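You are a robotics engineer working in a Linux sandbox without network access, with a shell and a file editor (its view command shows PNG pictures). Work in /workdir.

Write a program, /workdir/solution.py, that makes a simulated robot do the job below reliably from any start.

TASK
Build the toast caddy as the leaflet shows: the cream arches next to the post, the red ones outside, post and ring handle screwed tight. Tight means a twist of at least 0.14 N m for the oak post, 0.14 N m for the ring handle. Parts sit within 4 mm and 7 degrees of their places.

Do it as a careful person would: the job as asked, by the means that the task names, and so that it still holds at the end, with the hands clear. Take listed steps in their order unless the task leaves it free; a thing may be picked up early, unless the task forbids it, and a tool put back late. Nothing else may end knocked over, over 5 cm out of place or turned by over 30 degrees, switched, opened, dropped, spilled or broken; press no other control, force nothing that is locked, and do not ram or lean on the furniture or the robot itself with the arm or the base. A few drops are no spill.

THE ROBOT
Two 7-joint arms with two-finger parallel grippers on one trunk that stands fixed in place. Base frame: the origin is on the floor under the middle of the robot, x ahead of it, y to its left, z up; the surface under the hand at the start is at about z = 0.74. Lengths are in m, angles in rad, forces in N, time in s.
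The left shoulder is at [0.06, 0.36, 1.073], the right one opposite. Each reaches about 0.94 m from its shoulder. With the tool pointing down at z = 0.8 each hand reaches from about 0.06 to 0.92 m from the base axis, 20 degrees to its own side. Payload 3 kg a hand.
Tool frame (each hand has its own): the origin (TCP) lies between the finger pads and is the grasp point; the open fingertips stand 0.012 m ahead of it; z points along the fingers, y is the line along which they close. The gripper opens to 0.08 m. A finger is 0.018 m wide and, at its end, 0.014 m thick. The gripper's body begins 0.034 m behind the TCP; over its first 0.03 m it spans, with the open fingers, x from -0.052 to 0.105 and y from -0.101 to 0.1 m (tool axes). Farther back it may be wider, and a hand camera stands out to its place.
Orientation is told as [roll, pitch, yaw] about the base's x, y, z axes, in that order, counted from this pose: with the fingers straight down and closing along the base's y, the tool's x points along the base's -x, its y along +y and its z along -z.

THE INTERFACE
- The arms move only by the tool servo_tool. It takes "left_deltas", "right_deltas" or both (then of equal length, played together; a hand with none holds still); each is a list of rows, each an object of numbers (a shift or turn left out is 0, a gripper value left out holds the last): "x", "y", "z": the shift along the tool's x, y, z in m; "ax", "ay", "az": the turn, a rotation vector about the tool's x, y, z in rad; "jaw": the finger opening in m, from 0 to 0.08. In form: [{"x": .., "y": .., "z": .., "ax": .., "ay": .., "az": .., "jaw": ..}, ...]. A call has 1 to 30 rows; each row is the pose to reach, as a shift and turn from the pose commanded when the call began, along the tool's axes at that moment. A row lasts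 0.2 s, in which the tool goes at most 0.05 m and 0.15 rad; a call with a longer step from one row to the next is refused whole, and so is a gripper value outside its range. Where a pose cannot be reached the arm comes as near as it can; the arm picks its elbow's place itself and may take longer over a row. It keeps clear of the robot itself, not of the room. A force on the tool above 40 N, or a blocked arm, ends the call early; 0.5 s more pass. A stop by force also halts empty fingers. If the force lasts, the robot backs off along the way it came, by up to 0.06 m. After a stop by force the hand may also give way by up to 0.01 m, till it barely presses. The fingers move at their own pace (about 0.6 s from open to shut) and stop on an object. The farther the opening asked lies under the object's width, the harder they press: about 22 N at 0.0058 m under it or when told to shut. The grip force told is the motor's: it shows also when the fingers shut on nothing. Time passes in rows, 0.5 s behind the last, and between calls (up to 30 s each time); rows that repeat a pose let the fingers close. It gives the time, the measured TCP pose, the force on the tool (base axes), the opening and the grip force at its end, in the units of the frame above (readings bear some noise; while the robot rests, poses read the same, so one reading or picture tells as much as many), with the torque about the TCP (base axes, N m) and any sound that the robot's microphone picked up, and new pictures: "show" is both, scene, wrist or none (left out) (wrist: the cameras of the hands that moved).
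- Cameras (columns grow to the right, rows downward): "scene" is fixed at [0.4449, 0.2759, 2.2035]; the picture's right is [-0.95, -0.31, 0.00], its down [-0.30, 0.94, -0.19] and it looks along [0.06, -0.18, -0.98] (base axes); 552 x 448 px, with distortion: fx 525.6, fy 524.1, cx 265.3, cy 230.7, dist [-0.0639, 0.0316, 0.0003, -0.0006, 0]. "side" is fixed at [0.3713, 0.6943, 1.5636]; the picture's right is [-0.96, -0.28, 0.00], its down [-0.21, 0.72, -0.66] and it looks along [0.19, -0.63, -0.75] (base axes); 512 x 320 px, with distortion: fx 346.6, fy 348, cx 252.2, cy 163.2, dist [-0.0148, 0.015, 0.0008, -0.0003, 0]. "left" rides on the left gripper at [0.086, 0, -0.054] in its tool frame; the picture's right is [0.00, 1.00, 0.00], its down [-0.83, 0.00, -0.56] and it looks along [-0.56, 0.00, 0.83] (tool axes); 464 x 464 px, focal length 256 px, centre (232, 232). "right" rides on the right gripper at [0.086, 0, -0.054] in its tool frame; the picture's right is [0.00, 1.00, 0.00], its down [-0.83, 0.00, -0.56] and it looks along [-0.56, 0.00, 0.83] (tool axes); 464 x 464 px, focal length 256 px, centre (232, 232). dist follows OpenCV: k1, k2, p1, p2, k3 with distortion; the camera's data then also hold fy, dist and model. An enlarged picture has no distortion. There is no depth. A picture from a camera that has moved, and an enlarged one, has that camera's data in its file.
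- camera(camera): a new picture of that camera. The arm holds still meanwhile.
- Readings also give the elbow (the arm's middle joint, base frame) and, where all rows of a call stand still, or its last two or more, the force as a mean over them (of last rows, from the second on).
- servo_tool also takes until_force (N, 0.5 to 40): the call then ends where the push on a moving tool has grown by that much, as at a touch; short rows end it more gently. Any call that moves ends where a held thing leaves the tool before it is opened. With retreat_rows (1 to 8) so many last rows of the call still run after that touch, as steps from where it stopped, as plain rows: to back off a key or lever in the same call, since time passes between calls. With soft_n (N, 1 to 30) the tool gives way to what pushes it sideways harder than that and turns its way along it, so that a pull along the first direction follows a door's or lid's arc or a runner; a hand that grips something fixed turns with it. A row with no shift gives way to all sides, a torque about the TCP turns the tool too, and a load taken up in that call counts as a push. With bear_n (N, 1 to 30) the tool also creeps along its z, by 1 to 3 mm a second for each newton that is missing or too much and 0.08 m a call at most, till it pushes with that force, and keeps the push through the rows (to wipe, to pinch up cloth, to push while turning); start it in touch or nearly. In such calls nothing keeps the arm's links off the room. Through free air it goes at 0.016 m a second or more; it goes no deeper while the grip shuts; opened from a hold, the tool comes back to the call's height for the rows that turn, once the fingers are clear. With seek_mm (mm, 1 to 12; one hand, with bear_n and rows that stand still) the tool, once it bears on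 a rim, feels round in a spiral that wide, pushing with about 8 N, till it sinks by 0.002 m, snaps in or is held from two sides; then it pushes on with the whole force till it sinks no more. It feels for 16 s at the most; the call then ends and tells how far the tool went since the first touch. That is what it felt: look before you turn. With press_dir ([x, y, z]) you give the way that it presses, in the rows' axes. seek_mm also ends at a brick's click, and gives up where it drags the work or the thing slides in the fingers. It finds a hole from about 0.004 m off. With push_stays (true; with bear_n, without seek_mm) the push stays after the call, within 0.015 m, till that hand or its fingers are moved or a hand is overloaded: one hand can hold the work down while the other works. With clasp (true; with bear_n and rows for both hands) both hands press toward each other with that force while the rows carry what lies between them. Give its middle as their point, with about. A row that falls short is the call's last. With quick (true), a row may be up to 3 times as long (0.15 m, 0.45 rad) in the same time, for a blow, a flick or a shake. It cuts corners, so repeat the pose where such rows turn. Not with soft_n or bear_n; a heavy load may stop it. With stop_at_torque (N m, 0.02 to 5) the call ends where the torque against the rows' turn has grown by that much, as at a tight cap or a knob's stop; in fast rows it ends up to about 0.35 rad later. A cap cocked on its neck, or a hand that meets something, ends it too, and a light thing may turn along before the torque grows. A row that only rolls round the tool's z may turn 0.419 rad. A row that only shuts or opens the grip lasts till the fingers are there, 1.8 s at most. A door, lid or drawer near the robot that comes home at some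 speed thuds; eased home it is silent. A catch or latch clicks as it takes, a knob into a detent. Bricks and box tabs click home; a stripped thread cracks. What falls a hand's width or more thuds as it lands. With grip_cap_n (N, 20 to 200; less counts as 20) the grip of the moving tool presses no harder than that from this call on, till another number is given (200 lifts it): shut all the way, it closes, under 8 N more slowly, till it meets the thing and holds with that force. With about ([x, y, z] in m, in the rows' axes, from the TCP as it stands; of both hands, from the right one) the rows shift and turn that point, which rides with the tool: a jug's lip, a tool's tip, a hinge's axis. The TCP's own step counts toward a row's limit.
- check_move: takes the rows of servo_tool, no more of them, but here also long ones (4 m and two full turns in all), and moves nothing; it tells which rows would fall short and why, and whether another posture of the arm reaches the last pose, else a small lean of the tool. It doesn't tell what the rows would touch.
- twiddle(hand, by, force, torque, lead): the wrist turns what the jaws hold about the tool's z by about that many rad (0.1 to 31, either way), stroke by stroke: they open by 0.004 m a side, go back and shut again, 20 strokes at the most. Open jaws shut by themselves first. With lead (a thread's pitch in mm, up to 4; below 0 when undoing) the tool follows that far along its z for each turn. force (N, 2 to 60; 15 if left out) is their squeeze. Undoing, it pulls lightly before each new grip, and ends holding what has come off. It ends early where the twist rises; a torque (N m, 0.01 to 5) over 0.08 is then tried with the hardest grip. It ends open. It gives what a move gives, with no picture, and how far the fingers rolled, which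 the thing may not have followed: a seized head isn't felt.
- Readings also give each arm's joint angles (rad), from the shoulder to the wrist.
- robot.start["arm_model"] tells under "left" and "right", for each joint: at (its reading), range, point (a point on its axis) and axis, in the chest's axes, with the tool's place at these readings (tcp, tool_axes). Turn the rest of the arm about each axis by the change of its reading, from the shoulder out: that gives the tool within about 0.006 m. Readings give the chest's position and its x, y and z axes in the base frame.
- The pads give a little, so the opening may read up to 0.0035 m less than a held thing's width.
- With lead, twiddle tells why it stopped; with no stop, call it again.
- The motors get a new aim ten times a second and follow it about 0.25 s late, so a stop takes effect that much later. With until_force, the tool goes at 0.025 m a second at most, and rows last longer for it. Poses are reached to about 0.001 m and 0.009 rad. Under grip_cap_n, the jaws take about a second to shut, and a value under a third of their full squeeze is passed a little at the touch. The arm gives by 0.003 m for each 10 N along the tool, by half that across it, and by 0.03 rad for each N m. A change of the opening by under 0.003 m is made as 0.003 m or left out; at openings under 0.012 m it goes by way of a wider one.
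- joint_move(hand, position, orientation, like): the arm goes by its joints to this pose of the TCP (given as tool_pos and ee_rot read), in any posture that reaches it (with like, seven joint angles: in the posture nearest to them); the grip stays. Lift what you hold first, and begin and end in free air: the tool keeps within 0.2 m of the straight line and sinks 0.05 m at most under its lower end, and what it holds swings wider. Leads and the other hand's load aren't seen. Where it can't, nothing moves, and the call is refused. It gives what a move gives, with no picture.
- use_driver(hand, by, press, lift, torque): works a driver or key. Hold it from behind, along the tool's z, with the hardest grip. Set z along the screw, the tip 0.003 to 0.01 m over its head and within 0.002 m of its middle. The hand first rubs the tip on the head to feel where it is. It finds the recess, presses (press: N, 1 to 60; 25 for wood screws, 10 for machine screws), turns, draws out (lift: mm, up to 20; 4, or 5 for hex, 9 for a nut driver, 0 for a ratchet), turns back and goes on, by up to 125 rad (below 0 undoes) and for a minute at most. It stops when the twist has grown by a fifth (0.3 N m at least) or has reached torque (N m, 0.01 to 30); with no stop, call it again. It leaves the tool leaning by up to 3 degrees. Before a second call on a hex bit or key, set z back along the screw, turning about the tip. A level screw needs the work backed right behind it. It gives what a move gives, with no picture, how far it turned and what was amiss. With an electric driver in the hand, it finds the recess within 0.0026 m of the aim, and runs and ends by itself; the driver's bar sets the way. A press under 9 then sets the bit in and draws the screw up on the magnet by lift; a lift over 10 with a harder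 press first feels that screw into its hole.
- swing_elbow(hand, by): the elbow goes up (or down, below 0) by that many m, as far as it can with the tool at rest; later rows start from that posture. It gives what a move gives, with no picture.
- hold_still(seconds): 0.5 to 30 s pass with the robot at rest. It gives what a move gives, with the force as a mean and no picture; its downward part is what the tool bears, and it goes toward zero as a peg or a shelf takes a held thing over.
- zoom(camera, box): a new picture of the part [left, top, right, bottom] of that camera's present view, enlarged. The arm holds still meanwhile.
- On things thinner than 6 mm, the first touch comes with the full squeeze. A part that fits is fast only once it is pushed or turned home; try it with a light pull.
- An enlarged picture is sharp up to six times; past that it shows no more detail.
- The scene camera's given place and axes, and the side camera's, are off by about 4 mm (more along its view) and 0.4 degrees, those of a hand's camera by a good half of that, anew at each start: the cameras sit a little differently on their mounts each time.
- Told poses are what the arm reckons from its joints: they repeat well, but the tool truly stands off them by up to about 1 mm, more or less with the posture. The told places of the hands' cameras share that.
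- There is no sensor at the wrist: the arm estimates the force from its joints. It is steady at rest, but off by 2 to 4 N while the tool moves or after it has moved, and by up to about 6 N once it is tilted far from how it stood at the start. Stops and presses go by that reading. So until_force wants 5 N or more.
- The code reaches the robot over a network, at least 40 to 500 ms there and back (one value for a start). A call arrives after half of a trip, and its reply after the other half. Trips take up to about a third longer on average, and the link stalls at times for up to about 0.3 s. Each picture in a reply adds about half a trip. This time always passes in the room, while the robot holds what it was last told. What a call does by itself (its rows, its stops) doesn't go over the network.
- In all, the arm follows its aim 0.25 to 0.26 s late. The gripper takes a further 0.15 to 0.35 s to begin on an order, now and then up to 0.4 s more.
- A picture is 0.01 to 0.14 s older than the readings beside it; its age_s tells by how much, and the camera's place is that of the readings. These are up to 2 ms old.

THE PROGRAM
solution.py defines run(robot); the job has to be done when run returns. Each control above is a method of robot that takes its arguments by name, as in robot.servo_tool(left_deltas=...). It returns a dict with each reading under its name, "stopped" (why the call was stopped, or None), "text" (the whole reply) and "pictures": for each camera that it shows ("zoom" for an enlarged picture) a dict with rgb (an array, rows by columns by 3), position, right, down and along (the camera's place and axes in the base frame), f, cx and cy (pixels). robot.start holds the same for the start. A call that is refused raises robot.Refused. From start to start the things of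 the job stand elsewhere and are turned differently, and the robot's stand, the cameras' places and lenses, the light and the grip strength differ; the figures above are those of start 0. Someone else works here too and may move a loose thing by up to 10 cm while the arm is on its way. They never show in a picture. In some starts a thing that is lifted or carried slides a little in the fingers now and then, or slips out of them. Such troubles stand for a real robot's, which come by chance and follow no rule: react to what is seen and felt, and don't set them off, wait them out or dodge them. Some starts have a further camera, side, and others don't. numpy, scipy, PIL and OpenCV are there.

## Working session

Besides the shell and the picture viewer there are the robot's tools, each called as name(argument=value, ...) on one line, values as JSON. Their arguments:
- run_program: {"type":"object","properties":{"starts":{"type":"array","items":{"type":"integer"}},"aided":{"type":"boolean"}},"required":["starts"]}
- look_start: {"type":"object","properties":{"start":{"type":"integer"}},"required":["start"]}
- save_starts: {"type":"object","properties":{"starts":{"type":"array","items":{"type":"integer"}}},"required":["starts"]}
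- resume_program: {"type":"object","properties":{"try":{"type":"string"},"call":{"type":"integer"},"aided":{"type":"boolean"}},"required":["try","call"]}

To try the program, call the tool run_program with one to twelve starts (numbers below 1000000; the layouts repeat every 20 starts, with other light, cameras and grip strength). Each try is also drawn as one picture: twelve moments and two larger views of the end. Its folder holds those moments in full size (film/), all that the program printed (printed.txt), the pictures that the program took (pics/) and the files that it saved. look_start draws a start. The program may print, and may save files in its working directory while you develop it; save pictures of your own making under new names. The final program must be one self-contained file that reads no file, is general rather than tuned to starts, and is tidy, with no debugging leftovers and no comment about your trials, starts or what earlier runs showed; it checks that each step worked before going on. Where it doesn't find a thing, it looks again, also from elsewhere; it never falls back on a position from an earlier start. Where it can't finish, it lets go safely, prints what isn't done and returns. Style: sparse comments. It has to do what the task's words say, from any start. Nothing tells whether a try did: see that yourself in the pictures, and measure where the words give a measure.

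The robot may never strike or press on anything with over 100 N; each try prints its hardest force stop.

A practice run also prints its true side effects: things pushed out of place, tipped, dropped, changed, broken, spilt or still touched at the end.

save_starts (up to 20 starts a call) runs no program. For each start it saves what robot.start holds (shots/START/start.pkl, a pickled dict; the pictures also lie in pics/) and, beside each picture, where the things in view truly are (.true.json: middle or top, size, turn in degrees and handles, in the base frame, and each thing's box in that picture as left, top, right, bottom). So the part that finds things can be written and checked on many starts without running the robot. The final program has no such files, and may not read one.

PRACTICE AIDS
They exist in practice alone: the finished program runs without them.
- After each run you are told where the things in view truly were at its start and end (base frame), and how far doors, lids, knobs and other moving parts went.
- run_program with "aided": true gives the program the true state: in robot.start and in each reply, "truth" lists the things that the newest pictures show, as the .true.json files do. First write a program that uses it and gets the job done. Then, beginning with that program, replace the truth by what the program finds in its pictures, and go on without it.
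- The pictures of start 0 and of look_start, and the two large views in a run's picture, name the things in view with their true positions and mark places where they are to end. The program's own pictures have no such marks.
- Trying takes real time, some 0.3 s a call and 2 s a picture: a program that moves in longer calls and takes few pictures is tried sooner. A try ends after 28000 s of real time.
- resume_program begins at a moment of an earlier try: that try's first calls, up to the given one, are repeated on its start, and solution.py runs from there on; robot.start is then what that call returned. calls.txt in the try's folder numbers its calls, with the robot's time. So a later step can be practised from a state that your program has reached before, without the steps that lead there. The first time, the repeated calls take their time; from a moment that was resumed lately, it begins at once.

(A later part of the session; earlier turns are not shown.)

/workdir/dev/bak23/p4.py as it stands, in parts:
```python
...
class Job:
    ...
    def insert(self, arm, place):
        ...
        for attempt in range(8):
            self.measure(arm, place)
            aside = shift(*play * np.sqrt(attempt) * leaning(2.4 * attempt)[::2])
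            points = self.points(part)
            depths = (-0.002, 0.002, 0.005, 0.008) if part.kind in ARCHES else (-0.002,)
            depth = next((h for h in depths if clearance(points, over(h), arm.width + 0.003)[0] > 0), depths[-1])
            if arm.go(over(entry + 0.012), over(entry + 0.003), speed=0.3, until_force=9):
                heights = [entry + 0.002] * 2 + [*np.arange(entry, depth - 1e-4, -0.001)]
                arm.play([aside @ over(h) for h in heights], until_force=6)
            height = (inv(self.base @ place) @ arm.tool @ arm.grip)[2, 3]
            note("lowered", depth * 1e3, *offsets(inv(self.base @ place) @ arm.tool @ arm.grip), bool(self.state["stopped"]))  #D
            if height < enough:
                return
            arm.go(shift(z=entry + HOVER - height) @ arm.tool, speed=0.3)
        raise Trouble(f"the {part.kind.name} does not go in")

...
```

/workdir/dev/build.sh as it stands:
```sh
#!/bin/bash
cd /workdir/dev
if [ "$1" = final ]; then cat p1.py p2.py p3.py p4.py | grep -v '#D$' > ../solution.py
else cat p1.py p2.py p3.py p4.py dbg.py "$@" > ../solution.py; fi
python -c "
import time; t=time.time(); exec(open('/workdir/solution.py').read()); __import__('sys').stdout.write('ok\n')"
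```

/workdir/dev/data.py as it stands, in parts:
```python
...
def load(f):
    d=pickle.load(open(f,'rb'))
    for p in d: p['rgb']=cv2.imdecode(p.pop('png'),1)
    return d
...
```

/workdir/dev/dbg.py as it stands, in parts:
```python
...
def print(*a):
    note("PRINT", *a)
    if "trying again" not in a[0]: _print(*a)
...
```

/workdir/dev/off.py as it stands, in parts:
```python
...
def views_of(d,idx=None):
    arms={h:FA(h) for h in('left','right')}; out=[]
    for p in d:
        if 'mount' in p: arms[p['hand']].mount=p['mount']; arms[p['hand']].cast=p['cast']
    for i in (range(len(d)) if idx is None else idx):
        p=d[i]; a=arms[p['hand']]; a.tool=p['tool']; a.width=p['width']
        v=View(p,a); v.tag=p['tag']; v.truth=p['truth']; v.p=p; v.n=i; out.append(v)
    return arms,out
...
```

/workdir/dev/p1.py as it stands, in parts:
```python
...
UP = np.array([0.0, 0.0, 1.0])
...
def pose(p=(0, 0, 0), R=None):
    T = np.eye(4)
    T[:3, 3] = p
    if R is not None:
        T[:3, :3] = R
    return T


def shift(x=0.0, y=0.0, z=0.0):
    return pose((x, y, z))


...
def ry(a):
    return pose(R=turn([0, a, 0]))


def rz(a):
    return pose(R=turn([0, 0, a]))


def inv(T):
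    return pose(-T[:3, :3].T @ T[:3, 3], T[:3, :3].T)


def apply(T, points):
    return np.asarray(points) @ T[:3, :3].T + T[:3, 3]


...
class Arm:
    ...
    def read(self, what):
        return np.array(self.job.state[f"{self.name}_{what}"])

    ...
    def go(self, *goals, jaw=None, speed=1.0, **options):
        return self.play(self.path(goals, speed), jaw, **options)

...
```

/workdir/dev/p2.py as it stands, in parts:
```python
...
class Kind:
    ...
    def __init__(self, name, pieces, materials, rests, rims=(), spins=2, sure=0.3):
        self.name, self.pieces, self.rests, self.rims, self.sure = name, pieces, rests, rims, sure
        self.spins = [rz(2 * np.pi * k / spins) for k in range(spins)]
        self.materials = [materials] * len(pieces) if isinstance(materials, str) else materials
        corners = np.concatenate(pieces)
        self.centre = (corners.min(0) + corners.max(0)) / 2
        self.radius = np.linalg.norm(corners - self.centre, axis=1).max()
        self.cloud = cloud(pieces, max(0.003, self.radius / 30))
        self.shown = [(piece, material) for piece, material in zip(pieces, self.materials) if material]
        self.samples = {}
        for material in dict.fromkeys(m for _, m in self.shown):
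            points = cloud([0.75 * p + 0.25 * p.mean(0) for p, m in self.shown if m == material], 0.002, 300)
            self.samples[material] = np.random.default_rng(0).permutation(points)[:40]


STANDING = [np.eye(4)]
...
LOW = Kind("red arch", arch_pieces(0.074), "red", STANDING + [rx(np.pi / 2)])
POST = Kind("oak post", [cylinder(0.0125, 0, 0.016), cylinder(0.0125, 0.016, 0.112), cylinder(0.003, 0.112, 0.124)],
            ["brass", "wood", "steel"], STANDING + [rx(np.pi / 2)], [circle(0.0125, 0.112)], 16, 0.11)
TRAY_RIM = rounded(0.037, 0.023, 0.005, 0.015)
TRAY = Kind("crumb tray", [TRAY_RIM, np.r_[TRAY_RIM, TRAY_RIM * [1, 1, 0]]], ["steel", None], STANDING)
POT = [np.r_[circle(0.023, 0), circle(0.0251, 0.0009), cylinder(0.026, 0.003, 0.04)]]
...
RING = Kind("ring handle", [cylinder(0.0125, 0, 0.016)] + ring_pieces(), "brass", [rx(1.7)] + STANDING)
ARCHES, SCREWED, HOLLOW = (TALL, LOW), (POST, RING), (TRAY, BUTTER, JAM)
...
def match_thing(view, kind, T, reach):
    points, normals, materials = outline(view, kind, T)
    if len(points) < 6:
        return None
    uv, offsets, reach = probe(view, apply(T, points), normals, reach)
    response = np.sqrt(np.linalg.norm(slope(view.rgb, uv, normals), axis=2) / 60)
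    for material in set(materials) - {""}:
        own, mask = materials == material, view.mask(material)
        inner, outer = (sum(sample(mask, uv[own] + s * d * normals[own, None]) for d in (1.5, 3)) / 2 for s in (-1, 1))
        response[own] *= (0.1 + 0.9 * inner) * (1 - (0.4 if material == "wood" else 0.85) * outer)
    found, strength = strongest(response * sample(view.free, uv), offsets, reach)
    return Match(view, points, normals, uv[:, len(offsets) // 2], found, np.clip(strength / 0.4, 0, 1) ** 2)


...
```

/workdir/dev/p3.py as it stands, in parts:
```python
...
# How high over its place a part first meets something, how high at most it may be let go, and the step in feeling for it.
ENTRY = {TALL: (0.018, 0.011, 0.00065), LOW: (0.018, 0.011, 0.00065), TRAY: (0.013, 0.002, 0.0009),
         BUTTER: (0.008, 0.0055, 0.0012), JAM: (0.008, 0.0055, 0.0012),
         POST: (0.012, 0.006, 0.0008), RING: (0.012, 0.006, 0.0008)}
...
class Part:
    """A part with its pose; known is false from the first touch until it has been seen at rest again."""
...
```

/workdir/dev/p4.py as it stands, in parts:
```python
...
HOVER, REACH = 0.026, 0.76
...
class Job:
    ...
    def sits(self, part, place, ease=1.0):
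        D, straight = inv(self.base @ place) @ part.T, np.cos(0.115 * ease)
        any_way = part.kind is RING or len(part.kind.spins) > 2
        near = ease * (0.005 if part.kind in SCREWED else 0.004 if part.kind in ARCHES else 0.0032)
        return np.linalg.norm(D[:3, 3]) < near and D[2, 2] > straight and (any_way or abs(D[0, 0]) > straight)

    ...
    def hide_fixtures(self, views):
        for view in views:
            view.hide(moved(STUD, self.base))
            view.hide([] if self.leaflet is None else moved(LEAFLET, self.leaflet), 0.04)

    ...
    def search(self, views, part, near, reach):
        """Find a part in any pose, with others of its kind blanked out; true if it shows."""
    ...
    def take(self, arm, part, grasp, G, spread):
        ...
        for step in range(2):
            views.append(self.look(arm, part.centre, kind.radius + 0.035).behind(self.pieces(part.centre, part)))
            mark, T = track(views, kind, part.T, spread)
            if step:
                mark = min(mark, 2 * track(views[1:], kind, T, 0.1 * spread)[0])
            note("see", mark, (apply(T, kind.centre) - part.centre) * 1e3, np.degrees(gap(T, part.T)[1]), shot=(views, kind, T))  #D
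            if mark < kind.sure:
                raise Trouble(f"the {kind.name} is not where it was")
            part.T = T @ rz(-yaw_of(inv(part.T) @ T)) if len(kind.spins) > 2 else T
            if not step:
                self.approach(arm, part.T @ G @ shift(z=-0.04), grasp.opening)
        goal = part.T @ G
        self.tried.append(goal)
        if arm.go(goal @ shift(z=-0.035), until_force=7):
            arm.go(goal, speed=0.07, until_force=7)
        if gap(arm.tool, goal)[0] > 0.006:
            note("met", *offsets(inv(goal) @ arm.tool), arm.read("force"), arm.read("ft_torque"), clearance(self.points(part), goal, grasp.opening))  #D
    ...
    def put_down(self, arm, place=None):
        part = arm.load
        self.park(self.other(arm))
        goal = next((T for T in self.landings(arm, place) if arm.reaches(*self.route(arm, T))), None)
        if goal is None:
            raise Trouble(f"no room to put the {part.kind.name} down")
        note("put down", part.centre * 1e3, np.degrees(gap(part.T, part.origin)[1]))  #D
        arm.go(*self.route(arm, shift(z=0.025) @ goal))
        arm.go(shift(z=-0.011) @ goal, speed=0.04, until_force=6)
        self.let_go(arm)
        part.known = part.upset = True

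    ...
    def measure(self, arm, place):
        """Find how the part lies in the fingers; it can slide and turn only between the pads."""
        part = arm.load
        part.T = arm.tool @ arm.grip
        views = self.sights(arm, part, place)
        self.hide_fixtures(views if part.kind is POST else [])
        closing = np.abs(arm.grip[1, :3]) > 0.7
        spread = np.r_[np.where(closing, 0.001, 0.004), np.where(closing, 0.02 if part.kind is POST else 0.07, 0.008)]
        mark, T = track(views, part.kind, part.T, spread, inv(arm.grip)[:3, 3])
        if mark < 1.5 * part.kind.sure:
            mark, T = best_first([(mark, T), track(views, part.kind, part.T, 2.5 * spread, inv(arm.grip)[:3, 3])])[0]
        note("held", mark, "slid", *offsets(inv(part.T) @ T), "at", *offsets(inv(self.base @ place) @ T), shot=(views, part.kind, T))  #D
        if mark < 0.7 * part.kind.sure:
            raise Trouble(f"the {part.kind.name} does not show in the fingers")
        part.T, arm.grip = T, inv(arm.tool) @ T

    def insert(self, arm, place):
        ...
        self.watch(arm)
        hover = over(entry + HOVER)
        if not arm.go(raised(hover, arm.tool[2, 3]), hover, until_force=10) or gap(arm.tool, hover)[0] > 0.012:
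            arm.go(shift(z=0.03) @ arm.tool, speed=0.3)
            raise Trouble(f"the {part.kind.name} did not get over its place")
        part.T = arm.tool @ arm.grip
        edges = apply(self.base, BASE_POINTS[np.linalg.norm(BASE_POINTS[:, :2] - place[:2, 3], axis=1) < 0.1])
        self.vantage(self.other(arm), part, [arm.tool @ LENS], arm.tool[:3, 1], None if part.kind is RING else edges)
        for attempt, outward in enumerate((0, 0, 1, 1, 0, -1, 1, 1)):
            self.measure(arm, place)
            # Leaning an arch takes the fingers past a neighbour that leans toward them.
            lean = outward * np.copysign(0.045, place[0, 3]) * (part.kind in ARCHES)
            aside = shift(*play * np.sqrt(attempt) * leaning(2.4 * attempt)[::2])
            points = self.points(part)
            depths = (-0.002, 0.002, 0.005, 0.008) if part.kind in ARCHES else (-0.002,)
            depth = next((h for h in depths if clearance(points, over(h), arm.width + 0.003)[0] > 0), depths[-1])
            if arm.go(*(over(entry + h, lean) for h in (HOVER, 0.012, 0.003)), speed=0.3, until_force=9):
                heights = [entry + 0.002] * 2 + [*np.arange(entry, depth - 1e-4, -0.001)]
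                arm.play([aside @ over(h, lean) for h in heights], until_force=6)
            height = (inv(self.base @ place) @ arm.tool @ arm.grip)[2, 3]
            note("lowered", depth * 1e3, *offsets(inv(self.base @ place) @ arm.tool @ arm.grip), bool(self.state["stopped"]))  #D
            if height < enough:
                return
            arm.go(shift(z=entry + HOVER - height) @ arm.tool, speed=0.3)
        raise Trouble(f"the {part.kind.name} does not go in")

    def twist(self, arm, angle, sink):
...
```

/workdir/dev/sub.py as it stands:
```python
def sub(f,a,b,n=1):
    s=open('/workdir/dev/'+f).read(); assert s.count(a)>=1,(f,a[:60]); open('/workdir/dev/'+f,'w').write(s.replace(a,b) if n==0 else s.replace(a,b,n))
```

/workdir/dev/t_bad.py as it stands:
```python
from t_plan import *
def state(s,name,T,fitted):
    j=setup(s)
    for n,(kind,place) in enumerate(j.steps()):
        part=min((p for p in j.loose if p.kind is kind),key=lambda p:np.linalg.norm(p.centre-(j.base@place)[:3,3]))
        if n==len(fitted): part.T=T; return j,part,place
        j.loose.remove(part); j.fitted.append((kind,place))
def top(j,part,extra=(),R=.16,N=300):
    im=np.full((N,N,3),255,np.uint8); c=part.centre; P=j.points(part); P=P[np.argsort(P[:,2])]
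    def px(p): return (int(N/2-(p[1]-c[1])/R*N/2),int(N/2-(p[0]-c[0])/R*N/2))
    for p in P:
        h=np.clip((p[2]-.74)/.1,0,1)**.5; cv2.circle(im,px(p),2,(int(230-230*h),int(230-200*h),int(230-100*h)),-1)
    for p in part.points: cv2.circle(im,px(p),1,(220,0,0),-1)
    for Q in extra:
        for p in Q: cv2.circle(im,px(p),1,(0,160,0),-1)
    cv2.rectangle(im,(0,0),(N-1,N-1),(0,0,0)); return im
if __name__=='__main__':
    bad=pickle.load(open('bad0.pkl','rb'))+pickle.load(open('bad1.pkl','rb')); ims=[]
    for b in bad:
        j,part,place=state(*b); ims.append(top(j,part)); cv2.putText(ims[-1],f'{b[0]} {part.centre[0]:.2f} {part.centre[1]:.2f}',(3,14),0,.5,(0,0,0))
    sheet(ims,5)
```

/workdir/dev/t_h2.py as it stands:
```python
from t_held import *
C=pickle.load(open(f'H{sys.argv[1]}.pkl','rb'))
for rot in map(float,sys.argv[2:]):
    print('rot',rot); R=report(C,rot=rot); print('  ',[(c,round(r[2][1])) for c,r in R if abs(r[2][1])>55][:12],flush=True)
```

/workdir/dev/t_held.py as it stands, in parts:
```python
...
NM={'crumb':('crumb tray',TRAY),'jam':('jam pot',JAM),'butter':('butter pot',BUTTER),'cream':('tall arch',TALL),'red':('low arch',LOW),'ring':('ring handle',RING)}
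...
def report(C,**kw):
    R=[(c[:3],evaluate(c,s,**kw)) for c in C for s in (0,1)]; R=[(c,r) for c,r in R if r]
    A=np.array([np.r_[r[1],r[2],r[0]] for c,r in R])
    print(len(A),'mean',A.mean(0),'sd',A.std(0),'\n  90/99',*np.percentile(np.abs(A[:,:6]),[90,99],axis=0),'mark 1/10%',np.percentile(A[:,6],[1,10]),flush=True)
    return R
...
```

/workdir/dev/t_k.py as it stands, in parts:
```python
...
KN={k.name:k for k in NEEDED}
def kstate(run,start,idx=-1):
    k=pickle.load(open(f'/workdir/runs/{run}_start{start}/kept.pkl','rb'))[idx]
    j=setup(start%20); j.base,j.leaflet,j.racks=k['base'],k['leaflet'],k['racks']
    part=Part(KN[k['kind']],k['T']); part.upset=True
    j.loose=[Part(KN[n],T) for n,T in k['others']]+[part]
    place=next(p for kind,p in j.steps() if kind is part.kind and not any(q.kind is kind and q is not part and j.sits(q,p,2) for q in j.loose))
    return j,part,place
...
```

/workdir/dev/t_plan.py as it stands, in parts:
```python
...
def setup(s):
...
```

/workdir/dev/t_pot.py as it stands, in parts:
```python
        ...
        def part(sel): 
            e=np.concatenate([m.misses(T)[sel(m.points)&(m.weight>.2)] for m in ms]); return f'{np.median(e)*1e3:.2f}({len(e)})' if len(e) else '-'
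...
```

```bash
cd /workdir/dev && python -u - <<'E'
from t_held import *
import collections
for n in ('crumb','jam','butter'):
    C=pickle.load(open(f'H{n}.pkl','rb')); out=[]
    for run,line,i,kind,ps in C:
        me=[t for t in ps[0]['truth']+ps[1]['truth'] if t['name']==NM[n][0]]
        if i==1 and me: out.append(min(me,key=lambda t:np.linalg.norm(t['centre']-ps[0]['tool'][:3,3]))['tilt'])
    print(n,sorted(collections.Counter(out).items()))
E
cp p2.py /tmp/p2_keep.py; python - <<'E'
import os; os.chdir('/workdir/dev')
from sub import sub
sub('p2.py','''        response[own] *= (0.1 + 0.9 * inner) * (1 - (0.4 if material == "wood" else 0.85) * outer)
''','''        response[own] *= (0.1 + 0.9 * inner) * (1 - (0.4 if material in ("wood", "steel") else 0.85) * outer)
''')
E
python -u t_h2.py crumb 0.07 0.02 0.012
```

```text
crumb [(0, 27), (1, 37), (2, 3), (4, 2), (5, 1)]
jam [(0, 18), (1, 11), (178, 1)]
butter [(0, 16), (1, 11), (2, 3)]
rot 0.07
142 mean [ 0.   -0.    0.6  -1.36 -0.38  0.79  0.93] sd [ 0.65  0.52  0.46 10.17 13.84  6.95  0.06] 
  90/99 [ 1.06  0.93  1.2  17.63 21.85 12.09] [ 1.74  1.08  1.72 25.   33.77 19.02] mark 1/10% [0.7  0.87]
   []
rot 0.02bash:  8982 Killed                     python -u t_h2.py crumb 0.07 0.02 0.012
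```

```bash
cd /workdir/dev && sed -i 's/R=\[(c\[:3\],evaluate(c,s,\*\*kw)) for c in C for s in (0,1)\]/R=[(c[:3],(evaluate(c,s,**kw) or ())[:3]) for c in C for s in (0,1)]/' t_held.py && python -u t_h2.py crumb 0.03 0.015; cat t_stock.py data.py
```

```text
rot 0.03
142 mean [ 0.01  0.    0.6  -1.43 -0.38  0.94  0.93] sd [ 0.64  0.52  0.46 10.23 13.57  6.97  0.06] 
  90/99 [ 1.04  0.93  1.2  17.6  21.7  11.77] [ 1.68  1.07  1.71 25.03 33.55 19.01] mark 1/10% [0.7  0.88]
   []
rot 0.015
142 mean [-0.   -0.    0.57 -1.52 -0.35  1.02  0.93] sd [ 0.63  0.52  0.46 10.16 12.44  6.77  0.06] 
  90/99 [ 1.03  0.95  1.2  16.83 20.88 11.45] [ 1.7   1.1   1.48 24.23 32.3  18.77] mark 1/10% [0.7  0.88]
   []
from t_plan import *
import off, multiprocessing as mp
def one(a):
    s,f=a; j=setup(s%20); tr=j.loose; d=load(f); arms,vs=views_of(d,range(6)); t0=time.time()
    real=find; M={}
    def spy(views,kind,rests,count):
        r=real(views,kind,rests,count+1); M[kind]=(r[count-1][0] if len(r)>=count else 0,r[count][0] if len(r)>count else 0); return r[:count]
    off.find=spy
    j.leaflet=find_leaflet(vs); j.loose=[]; j.take_stock(vs,NEEDED,1); out=[]
    for k,n in NEEDED.items():
        got=[p for p in j.loose if p.kind is k]
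        e=[min([np.linalg.norm(g.centre-p.centre)*1e3 for g in got]+[999]) for p in tr if p.kind is k]
        out.append(k.name[:3]+f':{max(e):.0f}({M[k][0]*100:.0f}/{M[k][1]*100:.0f})')
    return f'{f.split("/")[3]} '+' '.join(out)
if __name__=='__main__':
    R_=[x for p in sys.argv[1:] for x in runs(p).items()]
    for r in mp.Pool(2).imap(one,R_): print(r,flush=True)
import pickle,glob,cv2,numpy as np
def load(f):
    d=pickle.load(open(f,'rb'))
    for p in d: p['rgb']=cv2.imdecode(p.pop('png'),1)
    return d
def runs(pat): 
    return {int(f.split('start')[1].split('/')[0]):f for f in sorted(glob.glob(f'/workdir/runs/{pat}/data.pkl'))}
```

```bash
cd /workdir/dev && sed -i 's/def load(f):/def load(f,n=None):/; s/d=pickle.load(open(f,.rb.))$/d=pickle.load(open(f,"rb"))/; s/for p in d: p\[.rgb.\]/for p in d[:n]: p["rgb"]/' data.py && sed -i 's/d=load(f);/d=load(f,6);/' t_stock.py && cat data.py && timeout 570 python -u t_stock.py '024*' '022*'
```

```text
import pickle,glob,cv2,numpy as np
def load(f,n=None):
    d=pickle.load(open(f,"rb"))
    for p in d[:n]: p["rgb"]=cv2.imdecode(p.pop('png'),1)
    return d
def runs(pat): 
    return {int(f.split('start')[1].split('/')[0]):f for f in sorted(glob.glob(f'/workdir/runs/{pat}/data.pkl'))}
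024_start100 cre:4(59/22) red:4(64/16) jam:3(90/57) but:2(73/40) cru:4(86/40) rin:3(81/16) oak:3(35/10)
024_start101 cre:3(66/25) red:3(64/17) jam:2(93/19) but:2(55/20) cru:4(89/33) rin:1(69/21) oak:2(25/9)
024_start102 cre:4(72/16) red:4(60/15) jam:3(92/19) but:7(95/40) cru:4(88/38) rin:2(70/7) oak:5(39/7)
024_start103 cre:3(58/25) red:5(65/14) jam:2(88/26) but:3(75/17) cru:4(89/34) rin:3(81/10) oak:4(23/8)
024_start105 cre:2(71/21) red:2(59/14) jam:1(85/23) but:2(55/14) cru:3(93/44) rin:5(56/11) oak:2(35/9)
024_start106 cre:3(72/16) red:3(54/14) jam:3(65/19) but:5(87/30) cru:3(77/38) rin:2(74/11) oak:5(33/5)
024_start107 cre:2(66/22) red:2(69/42) jam:1(86/13) but:2(59/19) cru:3(87/28) rin:2(63/8) oak:3(21/10)
024_start109 cre:3(68/28) red:2(57/19) jam:3(96/52) but:1(68/19) cru:1(93/49) rin:3(81/7) oak:6(37/6)
024_start48 cre:6(72/41) red:4(63/17) jam:3(88/21) but:4(96/29) cru:3(91/35) rin:3(82/10) oak:3(21/7)
024_start53 cre:4(59/19) red:3(72/15) jam:3(91/25) but:2(95/21) cru:3(89/34) rin:1(88/9) oak:3(23/11)
024_start57 cre:4(65/15) red:3(53/16) jam:2(95/23) but:3(74/15) cru:3(94/46) rin:3(70/9) oak:2(35/9)
024_start58 cre:3(65/21) red:2(69/18) jam:2(98/23) but:6(62/19) cru:2(97/54) rin:2(92/7) oak:2(29/8)
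022_start40 cre:5(74/23) red:4(63/19) jam:4(93/32) but:3(70/35) cru:2(94/45) rin:4(62/16) oak:3(41/7)
022_start41 cre:2(66/15) red:2(68/17) jam:1(94/19) but:2(55/21) cru:2(95/32) rin:1(79/21) oak:3(29/8)
022_start44 cre:4(66/15) red:3(61/13) jam:2(92/61) but:3(66/21) cru:3(97/39) rin:2(91/8) oak:2(42/7)
022_start46 cre:3(75/15) red:3(64/16) jam:4(66/24) but:4(87/26) cru:5(90/38) rin:2(68/9) oak:5(27/5)
022_start49 cre:3(66/26) red:2(51/15) jam:2(94/28) but:2(70/14) cru:2(94/50) rin:3(63/14) oak:3(42/6)
022_start51 cre:3(65/30) red:3(67/16) jam:3(94/24) but:6(60/19) cru:3(88/41) rin:2(77/8) oak:2(37/8)
022_start52 cre:3(65/27) red:3(72/14) jam:1(92/30) but:2(91/25) cru:2(95/37) rin:1(69/11) oak:2(36/10)
022_start54 cre:3(68/48) red:5(62/50) jam:3(86/19) but:3(57/18) cru:5(94/23) rin:4(91/11) oak:2(22/8)
022_start55 cre:4(66/20) red:3(63/31) jam:3(91/21) but:4(73/30) cru:2(88/37) rin:1(65/13) oak:3(28/8)
022_start57 cre:3(65/15) red:2(49/15) jam:2(93/45) but:2(76/17) cru:4(92/44) rin:2(68/19) oak:2(38/10)
022_start58 cre:3(66/23) red:2(66/20) jam:2(94/28) but:5(65/21) cru:2(97/54) rin:2(92/8) oak:2(29/7)
022_start59 cre:2(70/27) red:3(61/14) jam:2(92/26) but:2(93/21) cru:4(95/38) rin:3(88/16) oak:1(33/10)
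```

```bash
cd /workdir/dev && cat > t_n3.py <<'E'
from t_k import *
import off
name=sys.argv[1]
for f in [f for p in sys.argv[2:] for f in sorted(glob.glob(f'/workdir/runs/{p}*/kept.pkl'))]:
    K_=[k for k in pickle.load(open(f,'rb')) if name in k['kind'] and len(k['views'])<=4][:3]
    if not K_: continue
    d=pickle.load(open(f.replace('kept','data'),'rb')); s=int(f.split('start')[1].split('/')[0]); log=open(f.replace('kept.pkl','log.txt')).read().split('\n')
    for k in K_:
        for i in k['views']: d[i]['rgb']=cv2.imdecode(d[i]['png'],1)
        j=setup(s%20); j.base=k['base']; j.leaflet=k['leaflet']; part=Part(KN[k['kind']],k['guess'])
        j.loose=[Part(KN[n],T) for n,T in k['others']]+[part]
        vs=views_of(d,k['views'])[1]; j.hide_fixtures(vs)
        off.keep=lambda *a:None; out=[]; off.note=lambda *a,**kw: out.append(a[2:6]) if a[0]=='search' else None
        ok=j.search(vs,part,k['near'],0.22); tr=np.array(k['true'][0]['centre']) if k['true'] else np.zeros(3)
        print(f.split('/')[3],k['line'],'was',log[k['line']].split()[5],round(np.linalg.norm(apply(k['T'],part.kind.centre)-tr)*1e3),'now',ok,round(out[0][0],2),'err',round(np.linalg.norm(out[0][1]-tr*1e3)),'tilt',k['true'][0]['tilt'] if k['true'] else None,round(np.degrees(np.arccos(min(1,out[0][2][2])))),flush=True)
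E
timeout 570 python -u t_n3.py tray 024 023 022 018
```

```text
024_start102 46 was 0.95 3 now True 0.97 err 2 tilt 0 2
024_start102 78 was 1.0 4 now True 1.04 err 4 tilt 0 0
024_start106 67 was 1.0 2 now True 0.91 err 2 tilt 0 1
024_start106 87 was 0.89 2 now True 0.9 err 2 tilt 0 1
024_start107 78 was 0.93 2 now True 0.97 err 2 tilt 0 1
024_start53 47 was 0.9 2 now True 0.91 err 2 tilt 14 15
024_start53 83 was 0.98 3 now True 0.96 err 3 tilt 0 1
023_start43 40 was 0.97 3 now True 0.9 err 2 tilt 0 2
023_start47 57 was 0.76 3 now True 0.86 err 2 tilt 19 18
023_start50 54 was 0.88 2 now True 0.92 err 2 tilt 0 3
023_start53 56 was 0.97 3 now True 0.95 err 3 tilt 0 2
023_start59 54 was 0.95 2 now True 0.93 err 2 tilt 0 0
023_start59 57 was 1.1 2 now True 1.02 err 2 tilt 0 1
022_start40 69 was 1 3 now True 0.9 err 2 tilt 0 2
022_start40 100 was 1.0 3 now True 1.06 err 3 tilt 10 10
022_start41 45 was 0.94 2 now True 0.96 err 1 tilt 0 1
022_start41 60 was 1.0 2 now True 1.05 err 2 tilt 0 1
022_start44 67 was 0.8 2 now True 0.88 err 1 tilt 17 13
022_start44 81 was 0.99 2 now True 1.02 err 2 tilt 17 15
022_start44 95 was 0.89 2 now True 1.0 err 2 tilt 17 15
022_start46 66 was 0.93 2 now True 0.96 err 2 tilt 19 17
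022_start59 84 was 1.1 1 now True 1.07 err 1 tilt 0 0
022_start59 105 was 0.66 2 now True 0.77 err 2 tilt 0 3
018_start23 83 was 0.84 2 now True 0.88 err 2 tilt 0 1
018_start25 61 was 0.84 2 now True 0.78 err 2 tilt 175 5
018_start27 46 was 0.83 3 now True 0.79 err 2 tilt 40 40
018_start27 76 was 0.88 2 now True 0.96 err 2 tilt 41 39
018_start27 85 was 0.81 3 now True 0.71 err 3 tilt 41 40
018_start34 61 was 0.85 1 now True 0.92 err 2 tilt 0 2
018_start35 75 was 0.91 3 now True 0.93 err 3 tilt 0 1
018_start37 63 was 0.91 2 now True 0.93 err 2 tilt 0 1
018_start37 78 was 0.84 2 now True 0.91 err 2 tilt 6 5
```

```bash
cd /workdir/dev && python - <<'E'
import glob,collections,numpy as np
M=collections.defaultdict(list)
for f in glob.glob('/workdir/runs/02[234]_start*/log.txt')+glob.glob('/workdir/runs/019_start*/log.txt'):
    kind=None
    for l in open(f):
        w=l.split()
        if len(w)<4: continue
        if w[2]=='chose': kind=w[4]
        if w[2] in('see','check','held'): M[kind,w[2]].append(float(w[3]))
        if w[2]=='review': M[w[3],'review'].append(float(w[5]))
for k in sorted(M): print(k,len(M[k]),np.round(np.sort(M[k])[:6],2),np.median(M[k]))
E
```

```text
('butter', 'check') 42 [0.47 0.5  0.53 0.57 0.58 0.6 ] 0.71
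('butter', 'held') 49 [0.52 0.59 0.61 0.63 0.63 0.63] 0.71
('butter', 'review') 39 [0.5  0.52 0.54 0.56 0.56 0.58] 0.69
('butter', 'see') 190 [0.25 0.27 0.34 0.35 0.36 0.37] 0.745
('cream', 'check') 183 [0.38 0.47 0.49 0.5  0.52 0.55] 0.81
('cream', 'held') 205 [0.49 0.51 0.61 0.65 0.66 0.67] 0.87
('cream', 'review') 156 [0.06 0.25 0.25 0.26 0.26 0.29] 0.545
('cream', 'see') 554 [0.01 0.06 0.06 0.08 0.09 0.1 ] 0.78
('crumb', 'check') 93 [0.72 0.82 0.84 0.89 0.9  0.91] 0.99
('crumb', 'held') 124 [0.56 0.61 0.64 0.67 0.67 0.68] 0.8
('crumb', 'review') 78 [0.41 0.47 0.55 0.58 0.61 0.63] 0.775
('crumb', 'see') 294 [0.   0.   0.6  0.69 0.72 0.72] 0.97
('jam', 'check') 41 [0.37 0.45 0.45 0.47 0.47 0.48] 0.58
('jam', 'held') 58 [0.45 0.47 0.47 0.48 0.48 0.49] 0.62
('jam', 'review') 39 [0.26 0.36 0.37 0.39 0.4  0.45] 0.57
('jam', 'see') 301 [0.   0.   0.18 0.3  0.34 0.43] 0.74
('oak', 'check') 48 [0.36 0.39 0.43 0.45 0.45 0.46] 0.575
('oak', 'held') 48 [0.4  0.45 0.47 0.49 0.52 0.55] 0.655
('oak', 'see') 166 [0.21 0.21 0.22 0.23 0.23 0.23] 0.435
('red', 'check') 174 [0.47 0.48 0.5  0.5  0.51 0.51] 0.7
('red', 'held') 227 [0.55 0.6  0.61 0.62 0.65 0.65] 0.86
('red', 'review') 156 [0.28 0.28 0.28 0.32 0.33 0.34] 0.49
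('red', 'see') 493 [0.   0.43 0.44 0.44 0.45 0.45] 0.73
('ring', 'check') 39 [0.4  0.49 0.5  0.53 0.55 0.59] 0.7
('ring', 'held') 39 [0.76 0.79 0.81 0.81 0.81 0.82] 0.86
('ring', 'review') 39 [0.46 0.52 0.52 0.52 0.52 0.56] 0.6
('ring', 'see') 232 [0.05 0.23 0.43 0.44 0.49 0.49] 0.73
```

```bash
cd /workdir/dev && python - <<'E'
from sub import sub
sub('p2.py','["steel", None], STANDING)','["steel", None], STANDING, sure=0.45)')
sub('p3.py','TALL: (0.018, 0.011, 0.00065), LOW: (0.018, 0.011, 0.00065)','TALL: (0.018, 0.013, 0.00065), LOW: (0.018, 0.013, 0.00065)')
sub('p4.py','''np.where(closing, 0.02 if part.kind is POST else 0.07, 0.008)]''','''np.where(closing, 0.012 if part.kind.round else 0.07, 0.008)]''')
sub('p4.py','''        part = arm.load
        entry, enough, play = ENTRY[part.kind]

        def over(height, lean=0.0):
            return self.base @ pose(place[:3, 3] + height * UP) @ ry(lean) @ pose(R=place[:3, :3]) @ inv(arm.grip)
''','''        part, taken = arm.load, arm.grip
        entry, enough, play = ENTRY[part.kind]

        def over(height, beside=0.0):
            return self.base @ shift(beside, 0, height) @ place @ inv(arm.grip)
''')
sub('p4.py','''enumerate((0, 0, 1, 1, 0, -1, 1, 1)):
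            self.measure(arm, place)
            # Leaning an arch takes the fingers past a neighbour that leans toward them.
            lean = outward * np.copysign(0.045, place[0, 3]) * (part.kind in ARCHES)
''','''enumerate((0, 1, 1, 0, 1, -1, 1, -1)):
            self.measure(arm, place)
            # Coming in from the side, the fingers push a leaning neighbour away instead of landing on it.
            beside = outward * np.copysign(0.007, place[0, 3]) * (part.kind in ARCHES)
            way = [over(entry + h, beside) for h in (HOVER, 0.012, 0.004)] + [over(entry + 0.004)]
''')
sub('p4.py','''            if arm.go(*(over(entry + h, lean) for h in (HOVER, 0.012, 0.003)), speed=0.3, until_force=9):''','''            if arm.go(*way, speed=0.3, until_force=9):''')
sub('p4.py','''aside @ over(h, lean) for''','''aside @ over(h) for''')
sub('p4.py','''            arm.go(shift(z=entry + HOVER - height) @ arm.tool, speed=0.3)
''','''            arm.go(shift(z=entry + HOVER - height) @ arm.tool, speed=0.3)
            arm.grip = taken
''')
sub('p2.py','''        self.spins = [rz(2 * np.pi * k / spins) for k in range(spins)]
''','''        self.spins, self.round = [rz(2 * np.pi * k / spins) for k in range(spins)], spins > 2
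''')
sub('p4.py','part.kind is RING or len(part.kind.spins) > 2','part.kind is RING or part.kind.round')
sub('p4.py','if len(kind.spins) > 2 else T','if kind.round else T')
E
grep -n "spins) > 2" p?.py; grep -n "def insert" -A40 p4.py
```

```text
604:    def insert(self, arm, place):
605-        part, taken = arm.load, arm.grip
606-        entry, enough, play = ENTRY[part.kind]
607-
608-        def over(height, beside=0.0):
609-            return self.base @ shift(beside, 0, height) @ place @ inv(arm.grip)
610-
611-        route = self.route(arm, over(entry + HOVER))
612-        arm.go(*route[:-1], raised(route[-1], route[0][2, 3]))
613-        part.T = arm.tool @ arm.grip
614-        self.watch(arm)
615-        hover = over(entry + HOVER)
616-        if not arm.go(raised(hover, arm.tool[2, 3]), hover, until_force=10) or gap(arm.tool, hover)[0] > 0.012:
617-            arm.go(shift(z=0.03) @ arm.tool, speed=0.3)
618-            raise Trouble(f"the {part.kind.name} did not get over its place")
619-        part.T = arm.tool @ arm.grip
620-        edges = apply(self.base, BASE_POINTS[np.linalg.norm(BASE_POINTS[:, :2] - place[:2, 3], axis=1) < 0.1])
621-        self.vantage(self.other(arm), part, [arm.tool @ LENS], arm.tool[:3, 1], None if part.kind is RING else edges)
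622-        for attempt, outward in enumerate((0, 1, 1, 0, 1, -1, 1, -1)):
623-            self.measure(arm, place)
624-            # Coming in from the side, the fingers push a leaning neighbour away instead of landing on it.
625-            beside = outward * np.copysign(0.007, place[0, 3]) * (part.kind in ARCHES)
626-            way = [over(entry + h, beside) for h in (HOVER, 0.012, 0.004)] + [over(entry + 0.004)]
627-            aside = shift(*play * np.sqrt(attempt) * leaning(2.4 * attempt)[::2])
628-            points = self.points(part)
629-            depths = (-0.002, 0.002, 0.005, 0.008) if part.kind in ARCHES else (-0.002,)
630-            depth = next((h for h in depths if clearance(points, over(h), arm.width + 0.003)[0] > 0), depths[-1])
631-            if arm.go(*way, speed=0.3, until_force=9):
632-                heights = [entry + 0.002] * 2 + [*np.arange(entry, depth - 1e-4, -0.001)]
633-                arm.play([aside @ over(h) for h in heights], until_force=6)
634-            height = (inv(self.base @ place) @ arm.tool @ arm.grip)[2, 3]
635-            note("lowered", depth * 1e3, *offsets(inv(self.base @ place) @ arm.tool @ arm.grip), bool(self.state["stopped"]))  #D
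636-            if height < enough:
637-                return
638-            arm.go(shift(z=entry + HOVER - height) @ arm.tool, speed=0.3)
639-            arm.grip = taken
640-        raise Trouble(f"the {part.kind.name} does not go in")
641-
642-    def twist(self, arm, angle, sink):
643-        """Turn the held part clockwise about its own axis."""
644-        start, axis = arm.tool, (arm.tool @ arm.grip)[:3, 3]
```

```bash
cd /workdir/dev && sed -i 's/0.012 if part.kind.round else 0.07/0.015 if part.kind.round else 0.07/' p4.py && grep -h " tight " ../runs/024_start{57,53,58,100,102,103}/log.txt | cut -c1-230; sed -n '/ring handle does not show in its place/,$p' ../runs/024_start58/log.txt | cut -c1-150 | head -12; grep -B8 "ring handle does not show" ../runs/024_start58/log.txt | cut -c1-200
```

```text
83 t454 tight 19.0 -7/4 -2/8 -8/6 -16/7 -1/6 2/8 -11/7 -7/7 -1/8 -3/5 0/5 -1/7 8/7 13/8 17/8 29/8 48/6 47/6 0.024 0.09
396 t1544 tight 19.0 -5/4 -4/3 -9/4 -5/6 -5/6 0/6 5/4 -3/7 -2/6 4/7 -10/6 5/6 13/6 15/7 21/6 23/6 47/6 71/5 0.0093 0.035
27 t177 tight 19.0 7/5 14/5 -3/3 1/6 6/6 2/6 11/6 18/4 6/5 19/6 4/5 -3/6 1/6 7/6 29/7 41/7 63/7 71/6 0.025 0.27
332 t1245 tight 19.0 -10/3 8/4 -4/6 0/7 1/7 5/6 11/6 13/6 19/5 4/6 14/7 11/8 30/8 26/7 25/6 24/7 64/7 95/6 0.0096 0.057
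53 t324 tight 19.5 3/3 1/1 12/2 10/2 6/4 9/6 19/4 13/4 6/6 5/6 2/7 15/5 35/5 9/5 20/5 23/6 27/7 32/7 -4/7 51/6 36/4 34/6 33/5 0.024 0.32
327 t1368 tight 19.1 1/3 -5/2 27/6 13/5 11/6 22/5 26/5 8/5 18/4 2/5 6/5 -1/5 18/5 28/5 10/6 31/5 43/4 50/4 78/5 0.011 0.059
42 t246 tight 19.0 -3/3 1/4 -4/6 -16/7 -19/5 -6/7 -6/7 1/6 -1/6 1/6 -9/6 -1/6 3/5 11/6 13/6 25/6 43/6 45/6 0.025 0.087
331 t1269 tight 19.0 -9/6 -7/5 -21/4 -6/4 -13/6 2/6 9/6 -4/6 -13/5 -21/5 -3/6 -18/6 -8/6 -2/8 5/8 13/7 27/7 37/7 0.0093 0.0069
27 t188 tight 19.0 -13/2 -9/5 2/2 4/4 -9/5 -8/5 -8/6 -12/6 3/6 -2/4 -9/7 -6/4 13/4 4/6 19/5 30/5 32/5 34/7 0.025 0.01
343 t1350 tight 19.0 -2/2 0/2 -1/3 -8/5 -6/4 -13/4 -1/4 -2/2 -5/6 2/4 -6/5 3/4 1/6 8/5 16/5 1/6 31/4 49/6 0.0095 0.26
27 t188 tight 19.0 7/5 -9/4 -7/7 -2/3 -8/5 -5/4 4/7 -13/5 -10/8 -10/8 -7/7 -4/9 14/7 16/6 5/8 13/7 73/5 51/7 0.025 0.03
360 t1316 tight 19.0 -12/4 -8/4 -11/4 -7/4 -17/6 -22/4 1/6 -2/5 -15/7 -21/4 -15/7 -9/4 1/8 9/5 7/7 15/9 48/7 87/7 0.0092 0.0058
332 t1372 PRINT the ring handle does not show in its place; trying again
333 t1377   base [2.9 -3.2 0.0] -0.47 0.44
334 t1377   vantage 181 1.0 1.0
335 t1381   vantage 174 0.97 0.97
336 t1386   vantage 176 0.99 0.99
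337 t1391   vantage 175 0.99 0.99
338 t1397   base [-0.53 0.77 -0.11] 0.49 0.53
339 t1397 search ring handle 0.76 [596 -13 904] [0.02 -0.01 1.00] (0.76 0.53 0.52 0.36 0.36 0.13 0.52 0.51 0.1 0.11 0.16 0.39 0.22) #175 #176 #177 #17
340 t1397   true [595 -12 903] err 2 tilt 0 1
341 t1397 FITTED ring handle
342 t1397   vantage 191 0.41 0.41
343 t1402   vantage 185 0.35 0.35
324 t1346   base [-0.7 2.0 0.7] 0.26 0.71
325 t1363   base [-0.16 0.40 0.42] -0.02 0.72
326 t1367   base [0.12 -0.08 0.44] -0.039 0.73
327 t1368 tight 19.1 1/3 -5/2 27/6 13/5 11/6 22/5 26/5 8/5 18/4 2/5 6/5 -1/5 18/5 28/5 10/6 31/5 43/4 50/4 78/5 0.011 0.059
328 t1368   base [0.07 -0.02 0.33] 0.0054 0.76
329 t1372    anchor [-2.2 0.7 0.5] 0.5 #172
330 t1372    anchor [3.0 -2.1 -0.5] 0.93 #173
331 t1372 check 0.4 [6.1 -2.6 -4.5] [-22 -12 -183]
332 t1372 PRINT the ring handle does not show in its place; trying again
```

```bash
cd /workdir/dev
mkdir -p bak25 && cp p?.py bak25/ && ./build.sh && awk 'length>125 && !/#D$/' p?.py
```

```text
ok
```

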